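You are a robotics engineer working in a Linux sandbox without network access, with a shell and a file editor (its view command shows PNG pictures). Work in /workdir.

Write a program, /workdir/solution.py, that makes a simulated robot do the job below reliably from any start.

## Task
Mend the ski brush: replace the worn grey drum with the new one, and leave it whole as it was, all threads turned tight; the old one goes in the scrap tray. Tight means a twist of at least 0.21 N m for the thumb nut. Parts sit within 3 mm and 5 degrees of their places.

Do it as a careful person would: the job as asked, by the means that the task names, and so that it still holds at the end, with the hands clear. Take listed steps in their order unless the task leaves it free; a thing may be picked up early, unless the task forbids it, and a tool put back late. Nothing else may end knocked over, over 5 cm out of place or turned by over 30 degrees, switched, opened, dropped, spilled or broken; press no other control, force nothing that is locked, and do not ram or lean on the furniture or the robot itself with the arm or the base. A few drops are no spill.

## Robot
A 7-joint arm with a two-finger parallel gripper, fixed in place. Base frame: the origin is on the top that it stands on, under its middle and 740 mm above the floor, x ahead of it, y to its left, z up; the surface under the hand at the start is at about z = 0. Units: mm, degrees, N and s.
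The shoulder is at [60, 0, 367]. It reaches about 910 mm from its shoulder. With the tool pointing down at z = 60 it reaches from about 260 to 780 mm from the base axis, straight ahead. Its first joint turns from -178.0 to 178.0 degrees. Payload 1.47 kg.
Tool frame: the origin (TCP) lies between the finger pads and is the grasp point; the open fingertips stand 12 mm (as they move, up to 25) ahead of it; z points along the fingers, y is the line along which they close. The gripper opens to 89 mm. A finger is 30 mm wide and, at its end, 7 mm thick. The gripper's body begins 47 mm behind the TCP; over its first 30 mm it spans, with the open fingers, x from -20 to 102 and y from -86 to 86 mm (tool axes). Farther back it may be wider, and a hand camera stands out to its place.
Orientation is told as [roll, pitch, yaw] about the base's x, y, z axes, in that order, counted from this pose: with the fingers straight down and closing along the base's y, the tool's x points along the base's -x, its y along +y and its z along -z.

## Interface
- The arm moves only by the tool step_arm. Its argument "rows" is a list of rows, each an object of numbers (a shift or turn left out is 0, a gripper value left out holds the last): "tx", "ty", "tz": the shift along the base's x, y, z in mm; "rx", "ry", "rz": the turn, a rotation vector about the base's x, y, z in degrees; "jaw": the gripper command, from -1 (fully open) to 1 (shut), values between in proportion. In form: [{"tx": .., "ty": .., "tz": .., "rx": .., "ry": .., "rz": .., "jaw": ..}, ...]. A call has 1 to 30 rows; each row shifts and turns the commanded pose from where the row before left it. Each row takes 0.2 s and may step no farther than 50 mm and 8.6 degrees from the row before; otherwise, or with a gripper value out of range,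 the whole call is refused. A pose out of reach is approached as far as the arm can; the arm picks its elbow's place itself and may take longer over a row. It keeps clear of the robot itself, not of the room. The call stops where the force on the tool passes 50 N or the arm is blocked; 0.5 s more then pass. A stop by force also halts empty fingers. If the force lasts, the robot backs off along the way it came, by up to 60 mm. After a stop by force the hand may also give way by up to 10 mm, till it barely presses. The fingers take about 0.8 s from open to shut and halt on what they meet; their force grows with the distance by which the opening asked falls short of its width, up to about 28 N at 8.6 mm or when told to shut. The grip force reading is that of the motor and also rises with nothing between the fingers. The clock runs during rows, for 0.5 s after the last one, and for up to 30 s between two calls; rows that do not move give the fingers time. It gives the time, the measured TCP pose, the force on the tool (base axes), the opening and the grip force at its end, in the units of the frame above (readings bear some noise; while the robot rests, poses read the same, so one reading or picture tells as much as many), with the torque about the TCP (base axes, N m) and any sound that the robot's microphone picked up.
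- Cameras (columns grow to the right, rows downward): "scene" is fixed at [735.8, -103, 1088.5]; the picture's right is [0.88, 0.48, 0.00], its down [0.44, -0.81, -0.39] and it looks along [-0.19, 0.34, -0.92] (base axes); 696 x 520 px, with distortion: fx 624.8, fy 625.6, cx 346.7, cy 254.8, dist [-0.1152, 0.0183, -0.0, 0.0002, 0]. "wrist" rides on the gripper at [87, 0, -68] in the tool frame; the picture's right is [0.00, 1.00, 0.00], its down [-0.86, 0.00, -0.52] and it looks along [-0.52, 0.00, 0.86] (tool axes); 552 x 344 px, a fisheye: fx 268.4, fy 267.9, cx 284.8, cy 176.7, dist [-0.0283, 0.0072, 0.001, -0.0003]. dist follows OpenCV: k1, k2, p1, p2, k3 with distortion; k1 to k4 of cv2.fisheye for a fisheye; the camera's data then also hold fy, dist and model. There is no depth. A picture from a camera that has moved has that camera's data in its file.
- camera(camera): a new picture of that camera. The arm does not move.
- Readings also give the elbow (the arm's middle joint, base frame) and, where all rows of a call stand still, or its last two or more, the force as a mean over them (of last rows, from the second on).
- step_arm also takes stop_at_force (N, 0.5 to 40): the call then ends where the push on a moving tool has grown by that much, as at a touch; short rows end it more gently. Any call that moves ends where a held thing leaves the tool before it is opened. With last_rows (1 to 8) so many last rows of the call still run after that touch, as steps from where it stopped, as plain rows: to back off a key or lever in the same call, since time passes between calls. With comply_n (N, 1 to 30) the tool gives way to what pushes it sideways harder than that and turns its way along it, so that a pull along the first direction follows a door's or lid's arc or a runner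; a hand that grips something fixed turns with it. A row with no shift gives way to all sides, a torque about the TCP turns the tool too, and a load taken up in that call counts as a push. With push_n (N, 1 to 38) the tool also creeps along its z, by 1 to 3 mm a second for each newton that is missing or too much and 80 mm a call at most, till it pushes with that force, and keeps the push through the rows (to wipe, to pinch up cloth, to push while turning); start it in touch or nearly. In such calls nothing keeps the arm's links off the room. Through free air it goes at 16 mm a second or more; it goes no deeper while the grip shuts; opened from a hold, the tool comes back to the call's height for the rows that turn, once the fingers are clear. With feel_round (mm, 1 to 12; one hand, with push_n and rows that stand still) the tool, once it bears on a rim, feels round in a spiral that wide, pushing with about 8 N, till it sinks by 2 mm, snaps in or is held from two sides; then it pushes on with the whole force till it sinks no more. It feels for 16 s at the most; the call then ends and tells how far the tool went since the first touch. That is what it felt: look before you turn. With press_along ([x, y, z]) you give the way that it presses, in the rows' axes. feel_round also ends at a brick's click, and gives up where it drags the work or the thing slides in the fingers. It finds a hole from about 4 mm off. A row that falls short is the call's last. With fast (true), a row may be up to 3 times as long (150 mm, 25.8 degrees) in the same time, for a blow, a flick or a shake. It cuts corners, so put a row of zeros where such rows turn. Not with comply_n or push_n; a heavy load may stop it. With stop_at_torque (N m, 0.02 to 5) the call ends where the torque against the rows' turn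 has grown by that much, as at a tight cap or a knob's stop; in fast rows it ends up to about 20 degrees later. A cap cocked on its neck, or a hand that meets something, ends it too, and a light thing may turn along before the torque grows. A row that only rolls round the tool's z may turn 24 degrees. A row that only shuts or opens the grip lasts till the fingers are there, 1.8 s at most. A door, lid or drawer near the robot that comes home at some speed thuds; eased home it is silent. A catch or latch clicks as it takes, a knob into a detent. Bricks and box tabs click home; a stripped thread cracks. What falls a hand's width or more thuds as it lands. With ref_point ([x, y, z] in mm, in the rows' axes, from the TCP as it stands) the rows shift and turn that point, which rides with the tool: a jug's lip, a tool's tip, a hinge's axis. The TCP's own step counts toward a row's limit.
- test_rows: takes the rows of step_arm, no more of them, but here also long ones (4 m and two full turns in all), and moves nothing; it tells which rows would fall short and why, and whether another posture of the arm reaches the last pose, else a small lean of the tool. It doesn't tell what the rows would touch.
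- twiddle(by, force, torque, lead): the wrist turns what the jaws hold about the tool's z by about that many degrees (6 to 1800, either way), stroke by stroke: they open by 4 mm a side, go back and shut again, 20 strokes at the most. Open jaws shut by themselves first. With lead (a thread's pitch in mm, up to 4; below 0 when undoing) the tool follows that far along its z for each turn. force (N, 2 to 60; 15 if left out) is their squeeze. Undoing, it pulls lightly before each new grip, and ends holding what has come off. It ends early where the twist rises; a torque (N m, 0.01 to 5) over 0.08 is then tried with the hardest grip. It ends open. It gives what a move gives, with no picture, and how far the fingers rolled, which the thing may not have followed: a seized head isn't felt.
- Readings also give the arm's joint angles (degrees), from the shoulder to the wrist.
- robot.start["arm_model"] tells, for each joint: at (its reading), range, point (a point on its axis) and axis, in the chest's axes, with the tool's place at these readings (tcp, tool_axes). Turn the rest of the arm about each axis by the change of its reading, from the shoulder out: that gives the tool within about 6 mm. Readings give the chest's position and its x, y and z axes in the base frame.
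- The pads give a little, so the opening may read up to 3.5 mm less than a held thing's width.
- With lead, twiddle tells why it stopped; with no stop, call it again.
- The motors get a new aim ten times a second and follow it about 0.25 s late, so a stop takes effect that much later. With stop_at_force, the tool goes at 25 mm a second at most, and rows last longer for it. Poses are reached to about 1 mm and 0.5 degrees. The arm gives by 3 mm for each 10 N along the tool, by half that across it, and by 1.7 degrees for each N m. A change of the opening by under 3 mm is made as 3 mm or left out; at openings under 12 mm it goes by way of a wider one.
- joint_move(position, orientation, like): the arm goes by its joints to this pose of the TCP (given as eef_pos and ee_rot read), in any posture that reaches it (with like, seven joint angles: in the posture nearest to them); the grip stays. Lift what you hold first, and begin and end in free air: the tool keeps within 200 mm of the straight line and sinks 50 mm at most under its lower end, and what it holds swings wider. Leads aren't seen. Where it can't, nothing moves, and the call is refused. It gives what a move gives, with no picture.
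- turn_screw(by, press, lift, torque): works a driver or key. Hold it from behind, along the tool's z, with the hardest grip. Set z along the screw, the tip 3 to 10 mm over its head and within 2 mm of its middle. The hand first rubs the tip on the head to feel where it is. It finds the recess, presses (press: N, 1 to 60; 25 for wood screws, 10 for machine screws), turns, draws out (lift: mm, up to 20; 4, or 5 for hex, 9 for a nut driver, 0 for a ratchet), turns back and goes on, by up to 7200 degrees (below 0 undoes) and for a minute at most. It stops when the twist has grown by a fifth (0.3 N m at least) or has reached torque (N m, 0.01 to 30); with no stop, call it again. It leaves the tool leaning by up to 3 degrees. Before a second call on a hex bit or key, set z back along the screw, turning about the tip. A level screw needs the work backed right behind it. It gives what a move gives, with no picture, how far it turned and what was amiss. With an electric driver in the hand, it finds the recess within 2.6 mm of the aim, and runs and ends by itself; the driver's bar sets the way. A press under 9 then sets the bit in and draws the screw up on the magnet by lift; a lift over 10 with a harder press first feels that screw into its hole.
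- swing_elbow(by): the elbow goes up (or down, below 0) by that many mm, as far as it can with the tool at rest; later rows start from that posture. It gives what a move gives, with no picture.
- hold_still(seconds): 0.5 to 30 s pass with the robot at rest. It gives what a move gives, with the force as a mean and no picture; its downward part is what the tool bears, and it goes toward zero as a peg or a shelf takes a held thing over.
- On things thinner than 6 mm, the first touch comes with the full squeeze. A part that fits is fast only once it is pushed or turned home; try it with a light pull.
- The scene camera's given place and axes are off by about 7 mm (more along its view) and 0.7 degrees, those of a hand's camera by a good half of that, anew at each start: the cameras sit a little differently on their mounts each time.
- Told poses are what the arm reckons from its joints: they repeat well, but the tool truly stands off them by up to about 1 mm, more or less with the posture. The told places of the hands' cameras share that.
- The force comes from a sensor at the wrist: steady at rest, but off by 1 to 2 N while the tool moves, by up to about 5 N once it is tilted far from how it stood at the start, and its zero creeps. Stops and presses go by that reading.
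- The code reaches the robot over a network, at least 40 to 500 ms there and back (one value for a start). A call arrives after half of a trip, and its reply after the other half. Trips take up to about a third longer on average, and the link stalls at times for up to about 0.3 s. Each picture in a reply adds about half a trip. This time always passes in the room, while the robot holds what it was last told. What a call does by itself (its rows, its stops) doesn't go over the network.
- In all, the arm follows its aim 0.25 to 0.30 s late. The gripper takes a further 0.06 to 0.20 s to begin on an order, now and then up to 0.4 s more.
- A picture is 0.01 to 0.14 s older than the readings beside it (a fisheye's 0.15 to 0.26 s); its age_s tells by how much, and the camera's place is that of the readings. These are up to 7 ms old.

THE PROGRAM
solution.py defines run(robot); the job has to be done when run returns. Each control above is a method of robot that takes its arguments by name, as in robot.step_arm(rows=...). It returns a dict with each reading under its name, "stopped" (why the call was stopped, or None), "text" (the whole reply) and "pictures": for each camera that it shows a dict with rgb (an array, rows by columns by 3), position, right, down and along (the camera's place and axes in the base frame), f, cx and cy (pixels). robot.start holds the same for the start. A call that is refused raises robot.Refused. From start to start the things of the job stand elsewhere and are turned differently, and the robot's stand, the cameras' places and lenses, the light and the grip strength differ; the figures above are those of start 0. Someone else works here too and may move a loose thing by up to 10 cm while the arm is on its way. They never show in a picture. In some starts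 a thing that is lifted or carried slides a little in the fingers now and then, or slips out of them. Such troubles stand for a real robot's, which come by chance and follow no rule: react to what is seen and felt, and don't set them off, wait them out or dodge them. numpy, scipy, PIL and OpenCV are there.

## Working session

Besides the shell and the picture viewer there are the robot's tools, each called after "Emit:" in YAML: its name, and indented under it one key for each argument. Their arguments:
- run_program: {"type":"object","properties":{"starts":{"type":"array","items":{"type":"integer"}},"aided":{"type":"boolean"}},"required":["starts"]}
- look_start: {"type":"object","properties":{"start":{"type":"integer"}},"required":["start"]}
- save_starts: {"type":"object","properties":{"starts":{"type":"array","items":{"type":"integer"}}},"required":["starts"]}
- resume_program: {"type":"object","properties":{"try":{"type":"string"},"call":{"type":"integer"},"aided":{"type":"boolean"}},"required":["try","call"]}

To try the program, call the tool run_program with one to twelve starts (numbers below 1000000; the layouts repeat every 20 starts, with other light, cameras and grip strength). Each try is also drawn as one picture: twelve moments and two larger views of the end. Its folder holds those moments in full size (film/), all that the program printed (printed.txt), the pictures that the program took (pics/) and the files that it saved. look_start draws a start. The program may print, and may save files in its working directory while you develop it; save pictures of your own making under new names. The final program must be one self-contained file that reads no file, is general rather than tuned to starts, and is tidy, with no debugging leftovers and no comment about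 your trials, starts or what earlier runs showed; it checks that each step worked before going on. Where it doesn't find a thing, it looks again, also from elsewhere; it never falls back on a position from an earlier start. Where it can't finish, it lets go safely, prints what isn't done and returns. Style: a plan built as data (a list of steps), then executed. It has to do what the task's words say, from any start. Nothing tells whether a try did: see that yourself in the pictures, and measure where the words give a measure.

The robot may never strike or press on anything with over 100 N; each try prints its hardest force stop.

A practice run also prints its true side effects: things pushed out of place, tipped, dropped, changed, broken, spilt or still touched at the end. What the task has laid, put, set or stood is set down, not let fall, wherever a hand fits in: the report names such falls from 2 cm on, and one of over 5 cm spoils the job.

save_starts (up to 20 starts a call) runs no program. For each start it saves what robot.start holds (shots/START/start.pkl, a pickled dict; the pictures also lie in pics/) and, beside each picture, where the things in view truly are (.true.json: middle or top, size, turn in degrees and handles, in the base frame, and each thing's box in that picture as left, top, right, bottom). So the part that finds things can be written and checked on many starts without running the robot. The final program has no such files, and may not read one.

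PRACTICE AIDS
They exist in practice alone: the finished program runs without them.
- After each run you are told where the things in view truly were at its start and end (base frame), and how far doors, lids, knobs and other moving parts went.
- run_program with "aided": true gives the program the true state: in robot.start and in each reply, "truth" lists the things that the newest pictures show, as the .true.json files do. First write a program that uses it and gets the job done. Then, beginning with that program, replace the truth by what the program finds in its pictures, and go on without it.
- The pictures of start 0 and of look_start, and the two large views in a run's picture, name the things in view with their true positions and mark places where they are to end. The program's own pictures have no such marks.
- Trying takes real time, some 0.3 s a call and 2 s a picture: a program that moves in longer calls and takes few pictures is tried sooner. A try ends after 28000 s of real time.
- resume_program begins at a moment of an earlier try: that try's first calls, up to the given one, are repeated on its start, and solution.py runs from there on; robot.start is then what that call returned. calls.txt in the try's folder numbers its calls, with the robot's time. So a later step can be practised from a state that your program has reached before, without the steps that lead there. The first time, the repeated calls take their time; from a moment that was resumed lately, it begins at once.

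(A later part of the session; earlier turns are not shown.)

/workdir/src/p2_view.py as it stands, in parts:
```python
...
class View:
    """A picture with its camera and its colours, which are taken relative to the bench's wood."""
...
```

```bash
cd /workdir; ls; ls src runs; cat src/p1_model.py
```

```text
camlib.py
kin.py
lib0.py
mont.py
mounts.pkl
pics
runs
shots
solution.py
src
start0
t1.py
t2.py
t3.py
t4.py
v
runs:
002_start2
003_start2
004_start2
005_start2
006_start0
006_start1
006_start10
006_start13
006_start17
006_start18
006_start19
006_start2
006_start3
006_start5
006_start7
006_start8
007_start0

src:
p1_model.py
p2_view.py
"""Mend the rotary ski brush: take it apart, scrap the worn drum, build it up with the new one.

Units are mm, degrees, N and N m, in the base frame. The job is the list PLAN at the end.
"""
from dataclasses import dataclass, replace

import cv2
import numpy as np
from scipy import ndimage, optimize
from scipy.spatial.transform import Rotation

UP = np.array([0.0, 0.0, 1.0])


class Trouble(Exception):
    """A step did not work out; it may be tried again."""


def level(angle):
    """The level unit vector at this angle from the base's x."""
    return np.array([np.cos(np.radians(angle)), np.sin(np.radians(angle)), 0.0])


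def turned(yaw, pitch=0.0):
    return Rotation.from_euler("yz", [pitch, yaw], degrees=True).as_matrix()


def wrap(angle, period=360.0):
    return (angle + period / 2) % period - period / 2


def at_height(point, z):
    return np.array([point[0], point[1], z], float)


def apart(a, b):
    """The level distance between two points."""
    return float(np.hypot(a[0] - b[0], a[1] - b[1]))


def cylinder(low, high, radius):
    rim = [radius * level(a) for a in range(0, 360, 15)]
    return np.array([p + z * UP for z in (low, high) for p in rim])


# ---------------------------------------------------------------- the brush and its parts

SHAFT_TIP = 192.0       # the shaft is a hexagon below, then round, then a threaded stud
HEXAGON_TOP = 124.0
THREAD_START = 184.0    # height of the nut's foot where the thread takes it
PITCH = 1.25
BASE_RADIUS, BASE_HEIGHT = 55.0, 36.0
TIGHT = 0.21
TRAY_HALF, TRAY_RIM, TRAY_FLOOR = np.array([65.0, 60.0]), 26.0, 4.0
SLANT = 42.0            # the hand's tilt at which its body passes the shaft
SLIDE = 30.0            # how far a part can slide down in the fingers and still be held


@dataclass(frozen=True)
class Part:
    name: str
    shape: tuple        # coaxial cylinders (from, to, radius), from the foot up
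    seat: float         # height of its foot on the shaft
    hold: float         # height of the TCP over its foot
    tilt: float         # the hand's tilt when it is put on or taken off
    colour: str         # of its upper face
    leans: tuple        # angles from upright at which it can rest
    hexagon: bool = False

    @property
    def height(self):
        return self.shape[-1][1]

    @property
    def radius(self):
        return self.shape[0][2]

    @property
    def width(self):
        return 2 * self.shape[-1][2]

    def pieces(self):
        return [cylinder(*c) for c in self.shape]


DRUM = ((0.0, 42.0, 27.5),)
OLD = Part("worn drum", DRUM, 40.0, 33.0, SLANT, "grey", (0, 90), hexagon=True)
NEW = replace(OLD, name="new drum", colour="red")
WHITE = replace(OLD, name="white drum", colour="blue", seat=82.0)
GRIP = Part("grip", ((0.0, 4.0, 27.0), (4.0, 52.0, 13.7)), 124.0, 36.0, 0.0, "black", (0, 106, 180))
NUT = Part("thumb nut", ((0.0, 18.0, 15.7),), 176.0, 27.0, 0.0, "yellow", (0, 90))


@dataclass(frozen=True)
class Rest:
    """How a part rests: its middle, and the heading toward which its top leans, and how far."""
    middle: np.ndarray
    lean: float = 0.0
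    heading: float = 0.0
    corner: float = 0.0     # heading of a corner of a hexagonal bore

    def body(self, part):
        axes = turned(self.heading, self.lean)
        return [(p - part.height / 2 * UP) @ axes.T + self.middle for p in part.pieces()]


def resting(part, point, floor=0.0, lean=0.0, heading=0.0):
    low = min(p[:, 2].min() for p in Rest(np.zeros(3), lean).body(part))
    return Rest(at_height(point, floor - low), lean, heading)


@dataclass(frozen=True)
class Tray:
    middle: np.ndarray
    heading: float

    def rim(self, count=1):
        corners = TRAY_HALF * [(1, 1), (-1, 1), (-1, -1), (1, -1), (1, 1)]
        flat = np.vstack([np.linspace(a, b, count, endpoint=False) for a, b in zip(corners, corners[1:])])
        return flat @ turned(self.heading)[:, :2].T + at_height(self.middle, TRAY_RIM)

    def body(self):
        return [np.vstack([self.rim(4), self.rim(4) - TRAY_RIM * UP])]

    def holds(self, point):
        local = (point - self.middle) @ turned(self.heading)
        return bool(np.all(np.abs(local[:2]) < TRAY_HALF - 10))
```

```bash
cd /workdir; cat src/p2_view.py; cat lib0.py; cat t4.py
```

```text
# ---------------------------------------------------------------- pictures

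class View:
    """A picture with its camera and its colours, which are taken relative to the bench's wood."""

    def __init__(self, picture, mount=np.zeros(6)):
        self.picture = picture
        self.rgb = picture["rgb"].astype(np.float32)
        self.focal = np.array([picture["f"], picture.get("fy", picture["f"])])
        self.centre = np.array([picture["cx"], picture["cy"]])
        self.dist = np.array(picture.get("dist", np.zeros(5)), float)
        self.fisheye = picture.get("model") == "fisheye"
        self.remount(mount)
        self._classify()

    def remount(self, mount):
        """Correct the camera's told place by a shift and a turn in its own axes."""
        told = np.column_stack([self.picture[k] for k in ("right", "down", "along")])
        self.position = self.picture["position"] + told @ mount[:3]
        self.axes = told @ Rotation.from_rotvec(mount[3:], degrees=True).as_matrix()

    def _classify(self):
        logs = np.log(cv2.GaussianBlur(self.rgb, (0, 0), 0.7) + 8)
        rg, gb, light = logs[..., 0] - logs[..., 1], logs[..., 1] - logs[..., 2], logs.mean(-1)
        woody = (rg > 0.05) & (rg < 0.45) & (gb > 0.22) & (gb < 0.7) & (light > np.percentile(light, 50))
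        if not woody.any():
            raise Trouble("the bench is not in the picture")
        rg, gb, light = (c - np.median(c[woody]) for c in (rg, gb, light))
        self.yellow = (gb - rg > 0.25) & (gb > 0.2) & (light > -1.2)
        self.red = (rg - gb > 0.42) & (rg > 0.25) & (light > -1.6)
        self.blue = (rg + gb < -0.95) & (light > -1.6)
        self.wood = (gb + 0.25 * light > -0.2) & (light > -1.3) & (np.abs(gb - rg) < 0.25)
        self.dark = (light < -0.7) & ~self.wood

    def project(self, points):
        local = (np.asarray(points) - self.position) @ self.axes
        d = self.dist
        if self.fisheye:
            off = np.maximum(np.hypot(local[..., 0], local[..., 1]), 1e-9)
            t = np.arctan2(off, local[..., 2])
            bent = np.where(t < 1.4, t * np.polyval([d[3], d[2], d[1], d[0], 1], t * t), t)
            flat = local[..., :2] * (bent / off)[..., None]
        else:
            flat = np.clip(local[..., :2] / np.maximum(local[..., 2:], 1.0), -1.2, 1.2)
            flat = flat * np.polyval([d[4], d[1], d[0], 1], (flat ** 2).sum(-1))[..., None]
        return flat * self.focal + self.centre

    def on_plane(self, pixels, z):
        """Where the rays through these pixels meet the level plane at z."""
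        flat = ((np.asarray(pixels, float) - self.centre) / self.focal).reshape(-1, 1, 2)
        undistort = cv2.fisheye.undistortPoints if self.fisheye else cv2.undistortPoints
        flat = undistort(flat, np.eye(3), self.dist).reshape(-1, 2)
        rays = np.column_stack([flat, np.ones(len(flat))]) @ self.axes.T
        points = self.position + rays * ((z - self.position[2]) / np.minimum(rays[:, 2:], -0.02))
        return points.reshape(np.shape(pixels)[:-1] + (3,))

    def scale(self, point):
        """Pixels to the millimetre at this point."""
        return self.focal[0] / np.linalg.norm(point - self.position)

    def sample(self, image, points):
        """The picture's values at a grid of points; zero outside it."""
        pixels = self.project(points).astype(np.float32)
        return cv2.remap(image.astype(np.float32), pixels[..., 0], pixels[..., 1], cv2.INTER_LINEAR)

    def patch(self, image, point, reach, step=0.25):
        """A level square round a point, seen from above, and its offsets as complex numbers."""
        x, y = np.meshgrid(*[np.arange(-reach, reach + step / 2, step)] * 2)
        return self.sample(image, point + np.dstack([x, y, 0 * x])), x + 1j * y

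    def open_field(self):
        """The pixels that neither the fingers nor the lens's rim can hide."""
        rows, columns = np.indices(self.wood.shape)
        x, y = (columns - self.centre[0]) / self.focal[0], (rows - self.centre[1]) / self.focal[1]
        if not self.fisheye:
            return np.ones(self.wood.shape, bool)
        return (np.hypot(x, y) < 0.98) & ((y < 0.13) | ((np.abs(x) < 0.3) & (y < 0.4)))

    def silhouette(self, body, corner=(0, 0), shape=None):
        mask = np.zeros(shape or self.wood.shape, np.uint8)
        for piece in body:
            pixels = np.round((self.project(piece) - corner) * 16).astype(np.int32)
            cv2.fillConvexPoly(mask, cv2.convexHull(pixels), 255, cv2.LINE_AA, 4)
        return mask

    def share(self, mask, body):
        """How much of a body's silhouette the mask covers."""
        inside = (self.silhouette(body) > 127) & self.open_field()
        return mask[inside].mean() if inside.any() else 0.0

    def blobs(self, mask, z, least, most):
        """Points at height z behind the mask's patches whose area, in square mm, is in this range."""
        _, _, stats, middles = cv2.connectedComponentsWithStats(mask.astype(np.uint8))
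        found = [(self.on_plane(m, z), s[cv2.CC_STAT_AREA]) for s, m in zip(stats[1:], middles[1:]) if s[4] > 20]
        return [p for p, area in found if least < area / self.scale(p) ** 2 < most]

    def fit(self, mask, known, model, starts):
        """Lay the silhouette of model(x, y, heading) over a mask; the best score (to 1) and arguments."""
        points = np.vstack(model(*starts[0]))
        scale = self.scale(points.mean(0))
        pixels, size = self.project(points), np.array(mask.shape[::-1])
        low = np.clip(pixels.min(0) - 35 * scale, 0, size).astype(int)
        high = np.clip(pixels.max(0) + 35 * scale, 0, size).astype(int)
        if np.any(high - low < 8):
            return 0.0, starts[0]
        window = np.s_[low[1]:high[1], low[0]:high[0]]
        weight = known[window].astype(np.float32)
        target = cv2.GaussianBlur(mask[window].astype(np.float32), (0, 0), 0.8) * weight
        fringe = cv2.getStructuringElement(cv2.MORPH_ELLIPSE, (2 * int(5 * scale + 1) + 1,) * 2)

        def misfit(arguments):
            inner = self.silhouette(model(*arguments), low, weight.shape).astype(np.float32) / 255
            outer = cv2.dilate(inner, fringe) - inner
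            filled = (target * inner).sum() / max((weight * inner).sum(), 0.6 * inner.sum(), 1)
            return (target * outer).sum() / max((weight * outer).sum(), 1) - filled

        results = [optimize.minimize(misfit, s, method="Nelder-Mead", options=dict(
            initial_simplex=np.vstack([s, s + np.diag([5.0, 5.0, 15.0])]), xatol=0.15, fatol=2e-3, maxfev=150))
            for s in map(np.array, starts)]
        best = min(results, key=lambda r: r.fun)
        return -best.fun, best.x

    def bore(self, part, top):
        """The middle of the hole in a part's upper face, and the heading of a corner of it, or None."""
        red, green, blue = np.moveaxis(self.rgb, -1, 0)
        paint = {"yellow": (red + green) / 2 - blue, "red": red, "blue": blue}[part.colour]
        edge, cut = (9.5, 0.7) if part.hexagon else (8.5, 0.55)
        for reach in (edge + 3, edge, edge):
            values, offsets = self.patch(paint, top, edge + 5)
            radius = np.abs(offsets)
            face = np.percentile(values[(radius > edge) & (radius < edge + 4)], 60)
            hole = np.clip((cut - values / max(face, 1.0)) / 0.2 + 0.5, 0, 1) * (radius < reach)
            if hole.sum() < 100:
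                return None
            shift = (hole * offsets).sum() / hole.sum()
            top = top + [shift.real, shift.imag, 0]
        if abs(shift) > 0.7 or not 0.12 < hole[radius < edge].mean() < 0.85:
            return None
        sixfold = (hole * ((offsets - shift) / np.maximum(radius, 4)) ** 6).sum()
        return top, np.degrees(np.angle(sixfold)) / 6


def find_brushes(view):
    """Points on the bench over which a yellow nut tops a dark stack, the likeliest first."""
    found = []
    for point in view.blobs(view.yellow, NUT.seat + NUT.height / 2, 350, 1800):
        foot = at_height(point, 0)
        stack = [p + foot + part.seat * UP for part in (OLD, WHITE, GRIP) for p in part.pieces()]
        base = [cylinder(0, BASE_HEIGHT, 0.6 * BASE_RADIUS) + foot]
        score = view.share(view.dark | view.yellow, stack) + view.share(view.dark | view.blue, base)
        if score > 0.9 and 200 < apart(foot, (0, 0)) < 800:
            found.append((score, foot))
    return [foot for _, foot in sorted(found, key=lambda f: -f[0])]


def find_nut_hole(view, brush):
    """The point on the nut's upper face where its hole shows, or None."""
    points = view.blobs(view.yellow, NUT.seat + NUT.height / 2, 350, 1800)
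    start = min(points, key=lambda p: apart(p, brush), default=None)
    if start is None or apart(start, brush) > 70:
        return None
    score, (x, y, _) = view.fit(view.yellow, np.ones_like(view.yellow),
                                lambda x, y, _: resting(NUT, (x, y), NUT.seat).body(NUT), [(*start[:2], 0.0)])
    hole = view.bore(NUT, np.array([x, y, NUT.seat + NUT.height])) if score > 0.5 else None
    return hole and hole[0]


def calibrate(sightings):
    """From (view, point) sightings of the nut's hole: the hand camera's mount, the hole, the worst miss."""
    pixels = [view.project(point) for view, point in sightings]
    start = np.r_[np.zeros(6), np.median([point for _, point in sightings], axis=0)]

    def misses(x):
        for view, _ in sightings:
            view.remount(x[:6])
        return np.array([(view.project(x[6:]) - seen) / view.scale(x[6:])
                         for (view, _), seen in zip(sightings, pixels)])

    def residuals(x):
        return np.r_[misses(x).ravel() / 0.4, x[:3] / 6.0, x[3:6] / 0.5, (x[8] - start[8]) / 1.0]

    x = optimize.least_squares(residuals, start, loss="soft_l1", f_scale=2.0).x
    return x[:6], x[6:], np.linalg.norm(misses(x), axis=1).max()


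def find_tray(view, near=None):
    points = view.blobs(view.red & view.open_field(), TRAY_RIM / 2, 3500, 26000)
    fits = [view.fit(view.red, view.open_field(), lambda x, y, a: Tray(np.array([x, y, 0]), a).body(),
                     [(p[0], p[1], a) for a in (0.0, 45.0, 90.0, 135.0)])
            for p in points if near is None or apart(p, near) < 200]
    score, (x, y, heading) = max(fits, key=lambda f: f[0], default=(0, (0, 0, 0)))
    return Tray(np.array([x, y, 0.0]), heading) if score > 0.65 else None


import numpy as np, cv2, pickle
from scipy.spatial.transform import Rotation as Rot
R0 = np.diag([-1.0, 1.0, -1.0])
def rot_of(r): return Rot.from_euler('xyz', r['ee_rot'], degrees=True).as_matrix() @ R0
def tool_rot(az, tilt):
    return (Rot.from_euler('z', az, degrees=True) * Rot.from_euler('y', -tilt, degrees=True)).as_matrix() @ R0
class A:
    def __init__(s, robot):
        s.rb = robot; s.r = robot.start; s.n = 0
    @property
    def p(s): return np.array(s.r['eef_pos'], float)
    @property
    def R(s): return rot_of(s.r)
    def show(s, tag=''):
        r = s.r
        print(tag, 't', r['time_s'], r['eef_pos'], r['ee_rot'], 'F', r['wrist_force'], 'M', r['moment'], 'op', r['opening'], r['finger_force'], 'J', r['joint angles'], 'stop', r['stopped'])
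    def call(s, name, tag='', full=False, **k):
        s.r = getattr(s.rb, name)(**k)
        s.show(name + ' ' + tag)
        if full: print(s.r['text'], list(s.r.get('pictures', {})))
        return s.r
    def go(s, p=None, R=None, step=40, turn=7, jaw=None, tag='', **k):
        p = s.p if p is None else np.array(p, float)
        R = s.R if R is None else R
        d = p - s.p; w = Rot.from_matrix(R @ s.R.T).as_rotvec(degrees=True)
        n = int(max(1, np.ceil(np.linalg.norm(d) / step), np.ceil(np.linalg.norm(w) / turn)))
        row = dict(zip(['tx', 'ty', 'tz', 'rx', 'ry', 'rz'], map(float, np.r_[d, w] / n)))
        if jaw is not None: row['jaw'] = jaw
        while n > 0:
            m = min(n, 30); n -= m
            s.call('step_arm', tag=tag, rows=[row] * m, **k)
            if s.r['stopped']: break
        return s.r
    def jaw(s, j, **k): return s.call('step_arm', tag='jaw', rows=[{'jaw': j}, {}, {}], **k)
    def pic(s, cam, name):
        r = s.rb.camera(camera=cam)
        pickle.dump(r, open(name + '.pkl', 'wb'))
        return r
def truth(r, name):
    for t in r['truth'] if isinstance(r['truth'], list) else r['truth']['things']:
        if t['name'] == name: return t
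def euler_of(R): return [float(v) for v in Rot.from_matrix(R @ R0).as_euler('xyz', degrees=True)]
def snap(a, name, cam='wrist'):
    r = a.rb.camera(camera=cam); r['state'] = {k: v for k, v in a.r.items() if k != 'pictures'}
    pickle.dump(r, open(name + '.pkl', 'wb'))
    print('  snap', name, [(t['name'], t.get('centre'), t.get('yaw'), t.get('tilt')) for t in r.get('truth', []) if 'centre' in t and t['name'] in ('thumb nut','brush grip','white nylon drum','worn grey drum','new drum')])
    return r
import pickle, json, time
exec(open('src/p1_model.py').read()+open('src/p2_view.py').read())
np.set_printoptions(precision=1,suppress=True,linewidth=200)
def tr(l,n): return [t for t in l if t['name']==n][0]
for s in range(20):
    st=pickle.load(open(f'shots/{s}/start.pkl','rb'))
    T=json.load(open(f'shots/{s}/pics/000_scene.true.json'))['things']+json.load(open(f'shots/{s}/pics/000_wrist.true.json'))['things']
    B=np.array(tr(T,'thumb nut')['centre'])
    print(s,[[np.round((f-B)[:2]).tolist() for f in find_brushes(View(st['pictures'][c]))] for c in ('scene','wrist')],end=' ')
print()
mounts={}
for s in [0,1,2,3,5,7,8,10,13,17,18,19]:
    rs={n:pickle.load(open(f'runs/006_start{s}/{n}.pkl','rb')) for n in ['c0','c1','c2','c3','c4','c5','c6','d0','d1','d3','e0']}
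    B=np.array(tr(rs['c0']['truth'],'thumb nut')['centre'])
    S=[]
    for n in ['c0','c1','c3','c4','c5','c6']:
        v=View(rs[n]['pictures']['wrist']); h=find_nut_hole(v,B)
        if h is None: print('miss',s,n)
        else: S.append((v,h))
    m,h,w=calibrate(S); mounts[s]=m
    o=''
    for n in ['d0','d1','d3','e0']:
        v=View(rs[n]['pictures']['wrist'],m); t=tr(rs[n]['truth'],'new drum'); D=np.array(t['centre'])+[0,0,21]
        b=v.bore(NEW,D+[2,-2,0])
        o+=' none' if b is None else f" {(b[0]-D)[:2]} {wrap(b[1]-t['yaw'],60):.0f}"
    t=find_tray(View(rs['c0']['pictures']['wrist'],m)); T=np.array(tr(rs['c0']['truth'],'roto scrap')['top'])
    print(s,m,h-B-[0,0,9],round(w,2),o,t and ((t.middle-T)[:2],round(t.heading)))
pickle.dump(mounts,open('mounts.pkl','wb'))
```

View /workdir/start0/pics/000_scene.png

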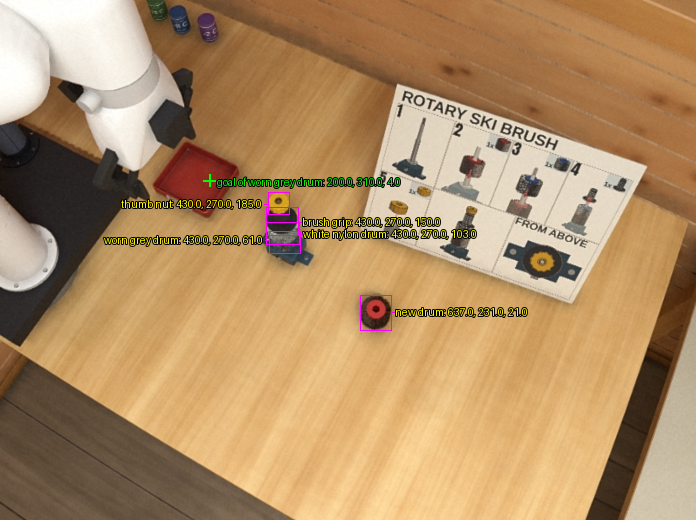

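```bash
cd /workdir; cat mont.py; cat solution.py; cat kin.py; cat shots/0/pics/000_scene.true.json | head -c 3000
```

```text
import sys, pickle, numpy as np, cv2
from PIL import Image
# usage: mont.py out cols scale files...
out, cols, sc = sys.argv[1], int(sys.argv[2]), float(sys.argv[3])
ims = []
for f in sys.argv[4:]:
    im = list(pickle.load(open(f, 'rb'))['pictures'].values())[0]['rgb'] if f.endswith('pkl') else np.array(Image.open(f).convert('RGB'))
    im = cv2.resize(im, None, fx=sc, fy=sc, interpolation=cv2.INTER_CUBIC if sc > 1 else cv2.INTER_AREA)
    cv2.putText(im, f.split('/')[-1][:-4], (3, 14), 0, 0.5, (0, 255, 255), 1)
    ims.append(im)
h = max(i.shape[0] for i in ims); w = max(i.shape[1] for i in ims)
M = np.zeros((h * ((len(ims) + cols - 1) // cols), w * cols, 3), np.uint8)
for k, i in enumerate(ims): M[k // cols * h:k // cols * h + i.shape[0], k % cols * w:k % cols * w + i.shape[1]] = i
Image.fromarray(M).save(out)
import numpy as np, cv2, pickle
from scipy.spatial.transform import Rotation as Rot
R0 = np.diag([-1.0, 1.0, -1.0])
def rot_of(r): return Rot.from_euler('xyz', r['ee_rot'], degrees=True).as_matrix() @ R0
def tool_rot(az, tilt):
    return (Rot.from_euler('z', az, degrees=True) * Rot.from_euler('y', -tilt, degrees=True)).as_matrix() @ R0
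class A:
    def __init__(s, robot):
        s.rb = robot; s.r = robot.start; s.n = 0
    @property
    def p(s): return np.array(s.r['eef_pos'], float)
    @property
    def R(s): return rot_of(s.r)
    def show(s, tag=''):
        r = s.r
        print(tag, 't', r['time_s'], r['eef_pos'], r['ee_rot'], 'F', r['wrist_force'], 'M', r['moment'], 'op', r['opening'], r['finger_force'], 'J', r['joint angles'], 'stop', r['stopped'])
    def call(s, name, tag='', full=False, **k):
        s.r = getattr(s.rb, name)(**k)
        s.show(name + ' ' + tag)
        if full: print(s.r['text'], list(s.r.get('pictures', {})))
        return s.r
    def go(s, p=None, R=None, step=40, turn=7, jaw=None, tag='', **k):
        p = s.p if p is None else np.array(p, float)
        R = s.R if R is None else R
        d = p - s.p; w = Rot.from_matrix(R @ s.R.T).as_rotvec(degrees=True)
        n = int(max(1, np.ceil(np.linalg.norm(d) / step), np.ceil(np.linalg.norm(w) / turn)))
        row = dict(zip(['tx', 'ty', 'tz', 'rx', 'ry', 'rz'], map(float, np.r_[d, w] / n)))
        if jaw is not None: row['jaw'] = jaw
        while n > 0:
            m = min(n, 30); n -= m
            s.call('step_arm', tag=tag, rows=[row] * m, **k)
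            if s.r['stopped']: break
        return s.r
    def jaw(s, j, **k): return s.call('step_arm', tag='jaw', rows=[{'jaw': j}, {}, {}], **k)
    def pic(s, cam, name):
        r = s.rb.camera(camera=cam)
        pickle.dump(r, open(name + '.pkl', 'wb'))
        return r
def truth(r, name):
    for t in r['truth'] if isinstance(r['truth'], list) else r['truth']['things']:
        if t['name'] == name: return t
def euler_of(R): return [float(v) for v in Rot.from_matrix(R @ R0).as_euler('xyz', degrees=True)]
def snap(a, name, cam='wrist'):
    r = a.rb.camera(camera=cam); r['state'] = {k: v for k, v in a.r.items() if k != 'pictures'}
    pickle.dump(r, open(name + '.pkl', 'wb'))
    print('  snap', name, [(t['name'], t.get('centre'), t.get('yaw'), t.get('tilt')) for t in r.get('truth', []) if 'centre' in t and t['name'] in ('thumb nut','brush grip','white nylon drum','worn grey drum','new drum')])
    return r
import sys
def run(robot):
    sys.stdout = open('log.txt', 'w')
    a = A(robot); a.show = lambda tag='': None
    B = np.array(truth(robot.start, 'thumb nut')['centre']) * [1, 1, 0]; Z = np.array([0, 0, 1.])
    rad = np.degrees(np.arctan2(B[1], B[0] - 60)); az = rad + 30
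    def st(tag):
        r = a.r; t = truth(robot.camera(camera='wrist'), 'thumb nut')
        print(tag, r['time_s'], r['eef_pos'], 'F', r['wrist_force'], 'Mz', r['moment'][2], 'op', r['opening'], 'J3,7', r['joint angles'][2], r['joint angles'][6], t['centre'], t['yaw'], t['tilt'], r['stopped'], flush=True)
    def roll(deg, per=20, lead=0, **k):
        n = int(np.ceil(abs(deg) / per))
        a.call('step_arm', rows=[{'rz': deg / n, 'tz': lead * deg / 360 / n}] * n, **k)
    a.call('joint_move', position=list(B + 330 * Z), orientation=euler_of(tool_rot(az, 0)), like=[rad, 0, 0, 115, 0, 70, 150])
    a.go(B + 202.5 * Z, jaw=0); a.jaw(1); st('grip')
    o = []
    for i in range(12): roll(1.5); o.append(a.r['moment'][2])
    print('break', o); st('broke')
    first = 18
    for k in range(10):
        try: roll(300 - first, lead=1.25)
        except robot.Refused as e:
            print('refused', e); roll(300 - first); a.call('step_arm', rows=[{'tz': 1.04}])
        first = 0; st('stroke')
        a.call('step_arm', rows=[{'tz': 3}, {}, {}]); f = a.r['mean force'][2]; print('  pull', f)
        if f > -3: break
        a.call('step_arm', rows=[{'tz': -3}]); a.jaw(0); roll(-300); a.jaw(1)
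    a.call('step_arm', rows=[{'tz': 10}] * 2); st('off')
    roll(0.1)
    a.call('step_arm', rows=[{'tz': -3}] * 12, stop_at_force=5); st('on')
    a.call('step_arm', rows=[{'tz': -1}, {}, {}]); st('pressed')
    for k in range(12):
        try: roll(-300, per=20 if k < 5 else 10, lead=1.25, stop_at_torque=0.08)
        except robot.Refused as e:
            roll(-300, per=20 if k < 5 else 10, stop_at_torque=0.08)
            if not a.r['stopped']: a.call('step_arm', rows=[{'tz': -1.04}])
        st('down')
        if a.r['stopped']: break
        if k < 2:
            a.call('step_arm', rows=[{'tz': 3}, {}, {}]); print('  pull', a.r['mean force'][2]); a.call('step_arm', rows=[{'tz': -3}])
        a.jaw(0); roll(300); a.jaw(1)
    a.jaw(0); roll(a.r['joint angles'][6]); a.jaw(1); st('regrip')
    o = []
    for i in range(40):
        roll(-2); o.append(a.r['moment'][2])
        if i % 5 == 4: st('t')
        if abs(o[-1]) > 0.6: break
    print('tight', o); st('tight'); print(a.r['text'])
    a.jaw(0); a.jaw(1)
    o = []
    for i in range(14): roll(1.5); o.append(a.r['moment'][2])
    print('break', o); st('broke')
    sys.stdout.flush()
import numpy as np, pickle
from scipy.spatial.transform import Rotation as Rot
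class Kin:
    def __init__(s, st):
        m = st['arm_model']; s.q0 = np.array(m['at']); s.rng = np.array(m['range'])
        s.pts = np.array(m['point']) + st['chest position']; s.ax = np.array(m['axis']); s.ax /= np.linalg.norm(s.ax, axis=1)[:, None]
        s.tcp = np.array(m['tcp']) + st['chest position']; s.Rt = np.array(m['tool_axes']).T
    def fk(s, q):
        R = np.eye(3); t = np.zeros(3); P = []; Ax = []
        for p, a, d in zip(s.pts, s.ax, np.radians(q - s.q0)):
            P.append(R @ p + t); Ax.append(R @ a)
            K = np.array([[0, -a[2], a[1]], [a[2], 0, -a[0]], [-a[1], a[0], 0]])
            Rj = np.eye(3) + np.sin(d) * K + (1 - np.cos(d)) * K @ K
            t = t + R @ (p - Rj @ p); R = R @ Rj
        return R @ s.tcp + t, R @ s.Rt, np.array(P), np.array(Ax)
    def ik(s, p, R, q, pref=None, it=80):
        q = np.array(q, float)
        for i in range(it):
            p1, R1, P, A = s.fk(q)
            e = np.r_[p - p1, 200 * Rot.from_matrix(R @ R1.T).as_rotvec()]
            J = np.r_[np.cross(A, p1 - P).T, 200 * A.T]
            Ji = J.T @ np.linalg.inv(J @ J.T + 25 * np.eye(6))
            dq = Ji @ e
            if pref is not None and i < it - 10: dq += (np.eye(7) - np.linalg.pinv(J) @ J) @ np.radians(pref - q) * 0.3
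            dq *= min(1, 0.3 / max(np.abs(dq).max(), 1e-9))
            q = np.clip(q + np.degrees(dq), s.rng[:, 0] + 3, s.rng[:, 1] - 3)
        return q, np.linalg.norm(e), np.linalg.svd(J)[1][-1], P
{"time_s": 0.0, "things": [{"name": "new drum", "centre": [637.0, 231.0, 21.0], "size": [55.0, 55.0, 42.0], "yaw": 143.0, "tilt": 0, "foot_top_z": [0.0, 42.0], "box": [360, 295, 391, 330]}, {"name": "white nylon drum", "centre": [430.0, 270.0, 103.0], "size": [55.0, 55.0, 42.0], "yaw": 0.0, "tilt": 0, "foot_top_z": [82.0, 124.0], "box": [266, 222, 299, 244]}, {"name": "brush grip", "centre": [430.0, 270.0, 150.0], "size": [54.0, 54.0, 52.0], "yaw": 0.0, "tilt": 0, "foot_top_z": [124.0, 176.0], "box": [266, 207, 298, 235]}, {"name": "thumb nut", "centre": [430.0, 270.0, 185.0], "size": [32.0, 32.0, 18.0], "yaw": 0.0, "tilt": 0, "foot_top_z": [176.0, 194.0], "box": [268, 192, 289, 214]}, {"name": "worn grey drum", "centre": [430.0, 270.0, 61.0], "size": [55.0, 55.0, 42.0], "yaw": 0.0, "tilt": 0, "foot_top_z": [40.0, 82.0], "box": [269, 231, 300, 253]}, {"name": "roto scrap", "top": [200.0, 310.0, 4.0], "size": [116.0, 106.0], "yaw": 0.0}]}
```

```bash
cd /workdir; ls runs/006_start0/*.pkl | xargs -n1 basename | tr '\n' ' '; ls runs/005_start2/*.pkl | xargs -n1 basename | tr '\n' ' '; python mont.py v/m1.png 3 0.8 runs/006_start0/c{0,1,2,3,4,5,6}.pkl runs/006_start0/d0.pkl runs/006_start0/g0.pkl
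```

```text
c0.pkl c1.pkl c2.pkl c3.pkl c4.pkl c5.pkl c6.pkl d0.pkl d1.pkl d2.pkl d3.pkl e0.pkl e1.pkl e2.pkl e3.pkl g0.pkl g1.pkl g2.pkl g3.pkl h0_0.pkl h0_1.pkl h0_2.pkl h0_3.pkl h0_4.pkl h1_0.pkl h1_1.pkl h1_2.pkl h1_3.pkl h1_4.pkl h2_0.pkl h2_1.pkl h2_2.pkl h2_3.pkl h2_4.pkl h3_0.pkl h3_1.pkl h3_2.pkl h3_3.pkl h3_4.pkl s1.pkl b0.pkl b1.pkl b10.pkl b11.pkl b12.pkl b13.pkl b14.pkl b15.pkl b15s.pkl b16.pkl b17.pkl b18.pkl b19.pkl b19s.pkl b2.pkl b20.pkl b21.pkl b22.pkl b3.pkl b4.pkl b5.pkl b6.pkl b7.pkl b8.pkl b9.pkl b9s.pkl 
```

View /workdir/v/m1.png

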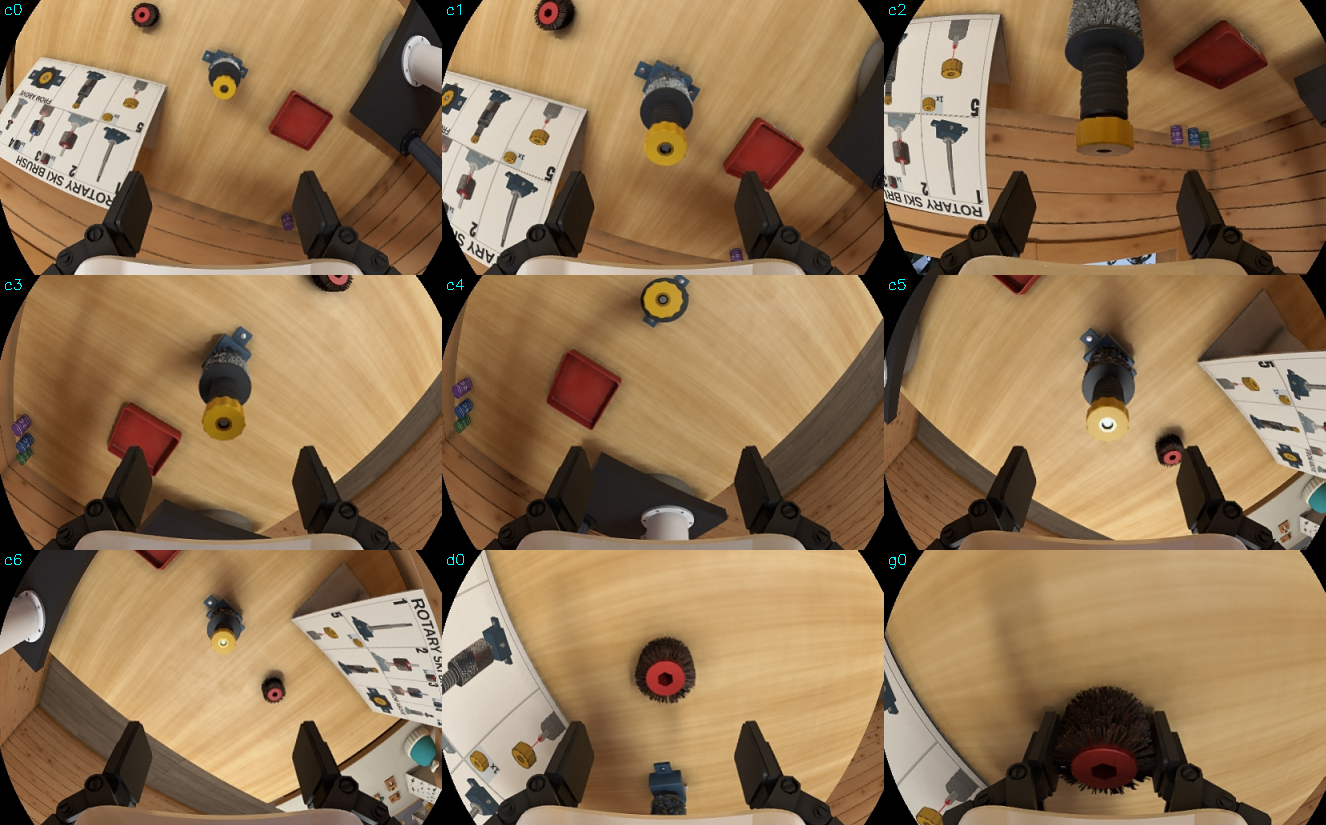

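```bash
cd /workdir; cat > maskview.py <<'E'
import sys, pickle
from PIL import Image
exec(open('src/p1_model.py').read()+open('src/p2_view.py').read())
out=sys.argv[1]; cols=int(sys.argv[2]); sc=float(sys.argv[3]); ims=[]
def load(f):
    if f.endswith('pkl'): return list(pickle.load(open(f,'rb'))['pictures'].values())[0]
    import json
    p=json.load(open(f[:-4]+'.json')); p={k:(np.array(v) if isinstance(v,list) else v) for k,v in p.items()}
    p['rgb']=np.array(Image.open(f).convert('RGB')); return p
for f in sys.argv[4:]:
    v=View(load(f)); im=v.rgb.astype(np.uint8); m=np.full_like(im,255)
    m[v.wood]=(200,170,120); m[v.dark]=(0,0,0); m[v.yellow]=(255,255,0); m[v.red]=(255,0,0); m[v.blue]=(0,0,255)
    ims+= [cv2.resize(x,None,fx=sc,fy=sc,interpolation=cv2.INTER_AREA) for x in (im,m)]
h=max(i.shape[0] for i in ims); w=max(i.shape[1] for i in ims)
M=np.zeros((h*((len(ims)+cols-1)//cols),w*cols,3),np.uint8)
for k,i in enumerate(ims): M[k//cols*h:k//cols*h+i.shape[0],k%cols*w:k%cols*w+i.shape[1]]=i
Image.fromarray(M).save(out)
E
python maskview.py v/m2.png 4 0.7 runs/006_start0/c5.pkl runs/006_start1/c0.pkl runs/006_start3/c6.pkl runs/006_start7/c0.pkl runs/006_start10/c0.pkl runs/006_start13/c6.pkl runs/006_start17/c0.pkl runs/006_start19/c6.pkl runs/005_start2/b14.pkl runs/005_start2/b20.pkl; cat runs/006_start0/pics/*_wrist.json | head -c 700
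```

```text
{"position": [277.6, 144.9, 515.8], "right": [-0.0008, 1.0, -0.0004], "down": [0.8556, 0.001, 0.5177], "along": [0.5177, 0.0001, -0.8556], "f": 268.4, "cx": 284.8, "cy": 176.7, "fy": 267.9, "dist": [-0.0283, 0.0072, 0.001, -0.0003], "model": "fisheye", "age_s": 0.2}{"position": [467.4, 192.5, 467.3], "right": [-0.8978, -0.4403, -0.0011], "down": [-0.3778, 0.7691, 0.5156], "along": [-0.2262, 0.4633, -0.8568], "f": 268.4, "cx": 284.8, "cy": 176.7, "fy": 267.9, "dist": [-0.0283, 0.0072, 0.001, -0.0003], "model": "fisheye", "age_s": 0.192}{"position": [469.3, 193.4, 317.8], "right": [-0.8938, -0.4485, -0.0013], "down": [-0.3849, 0.7655, 0.5157], "along": [-0.2302, 0.4614, -0.8568], "f": 268.4, "
```

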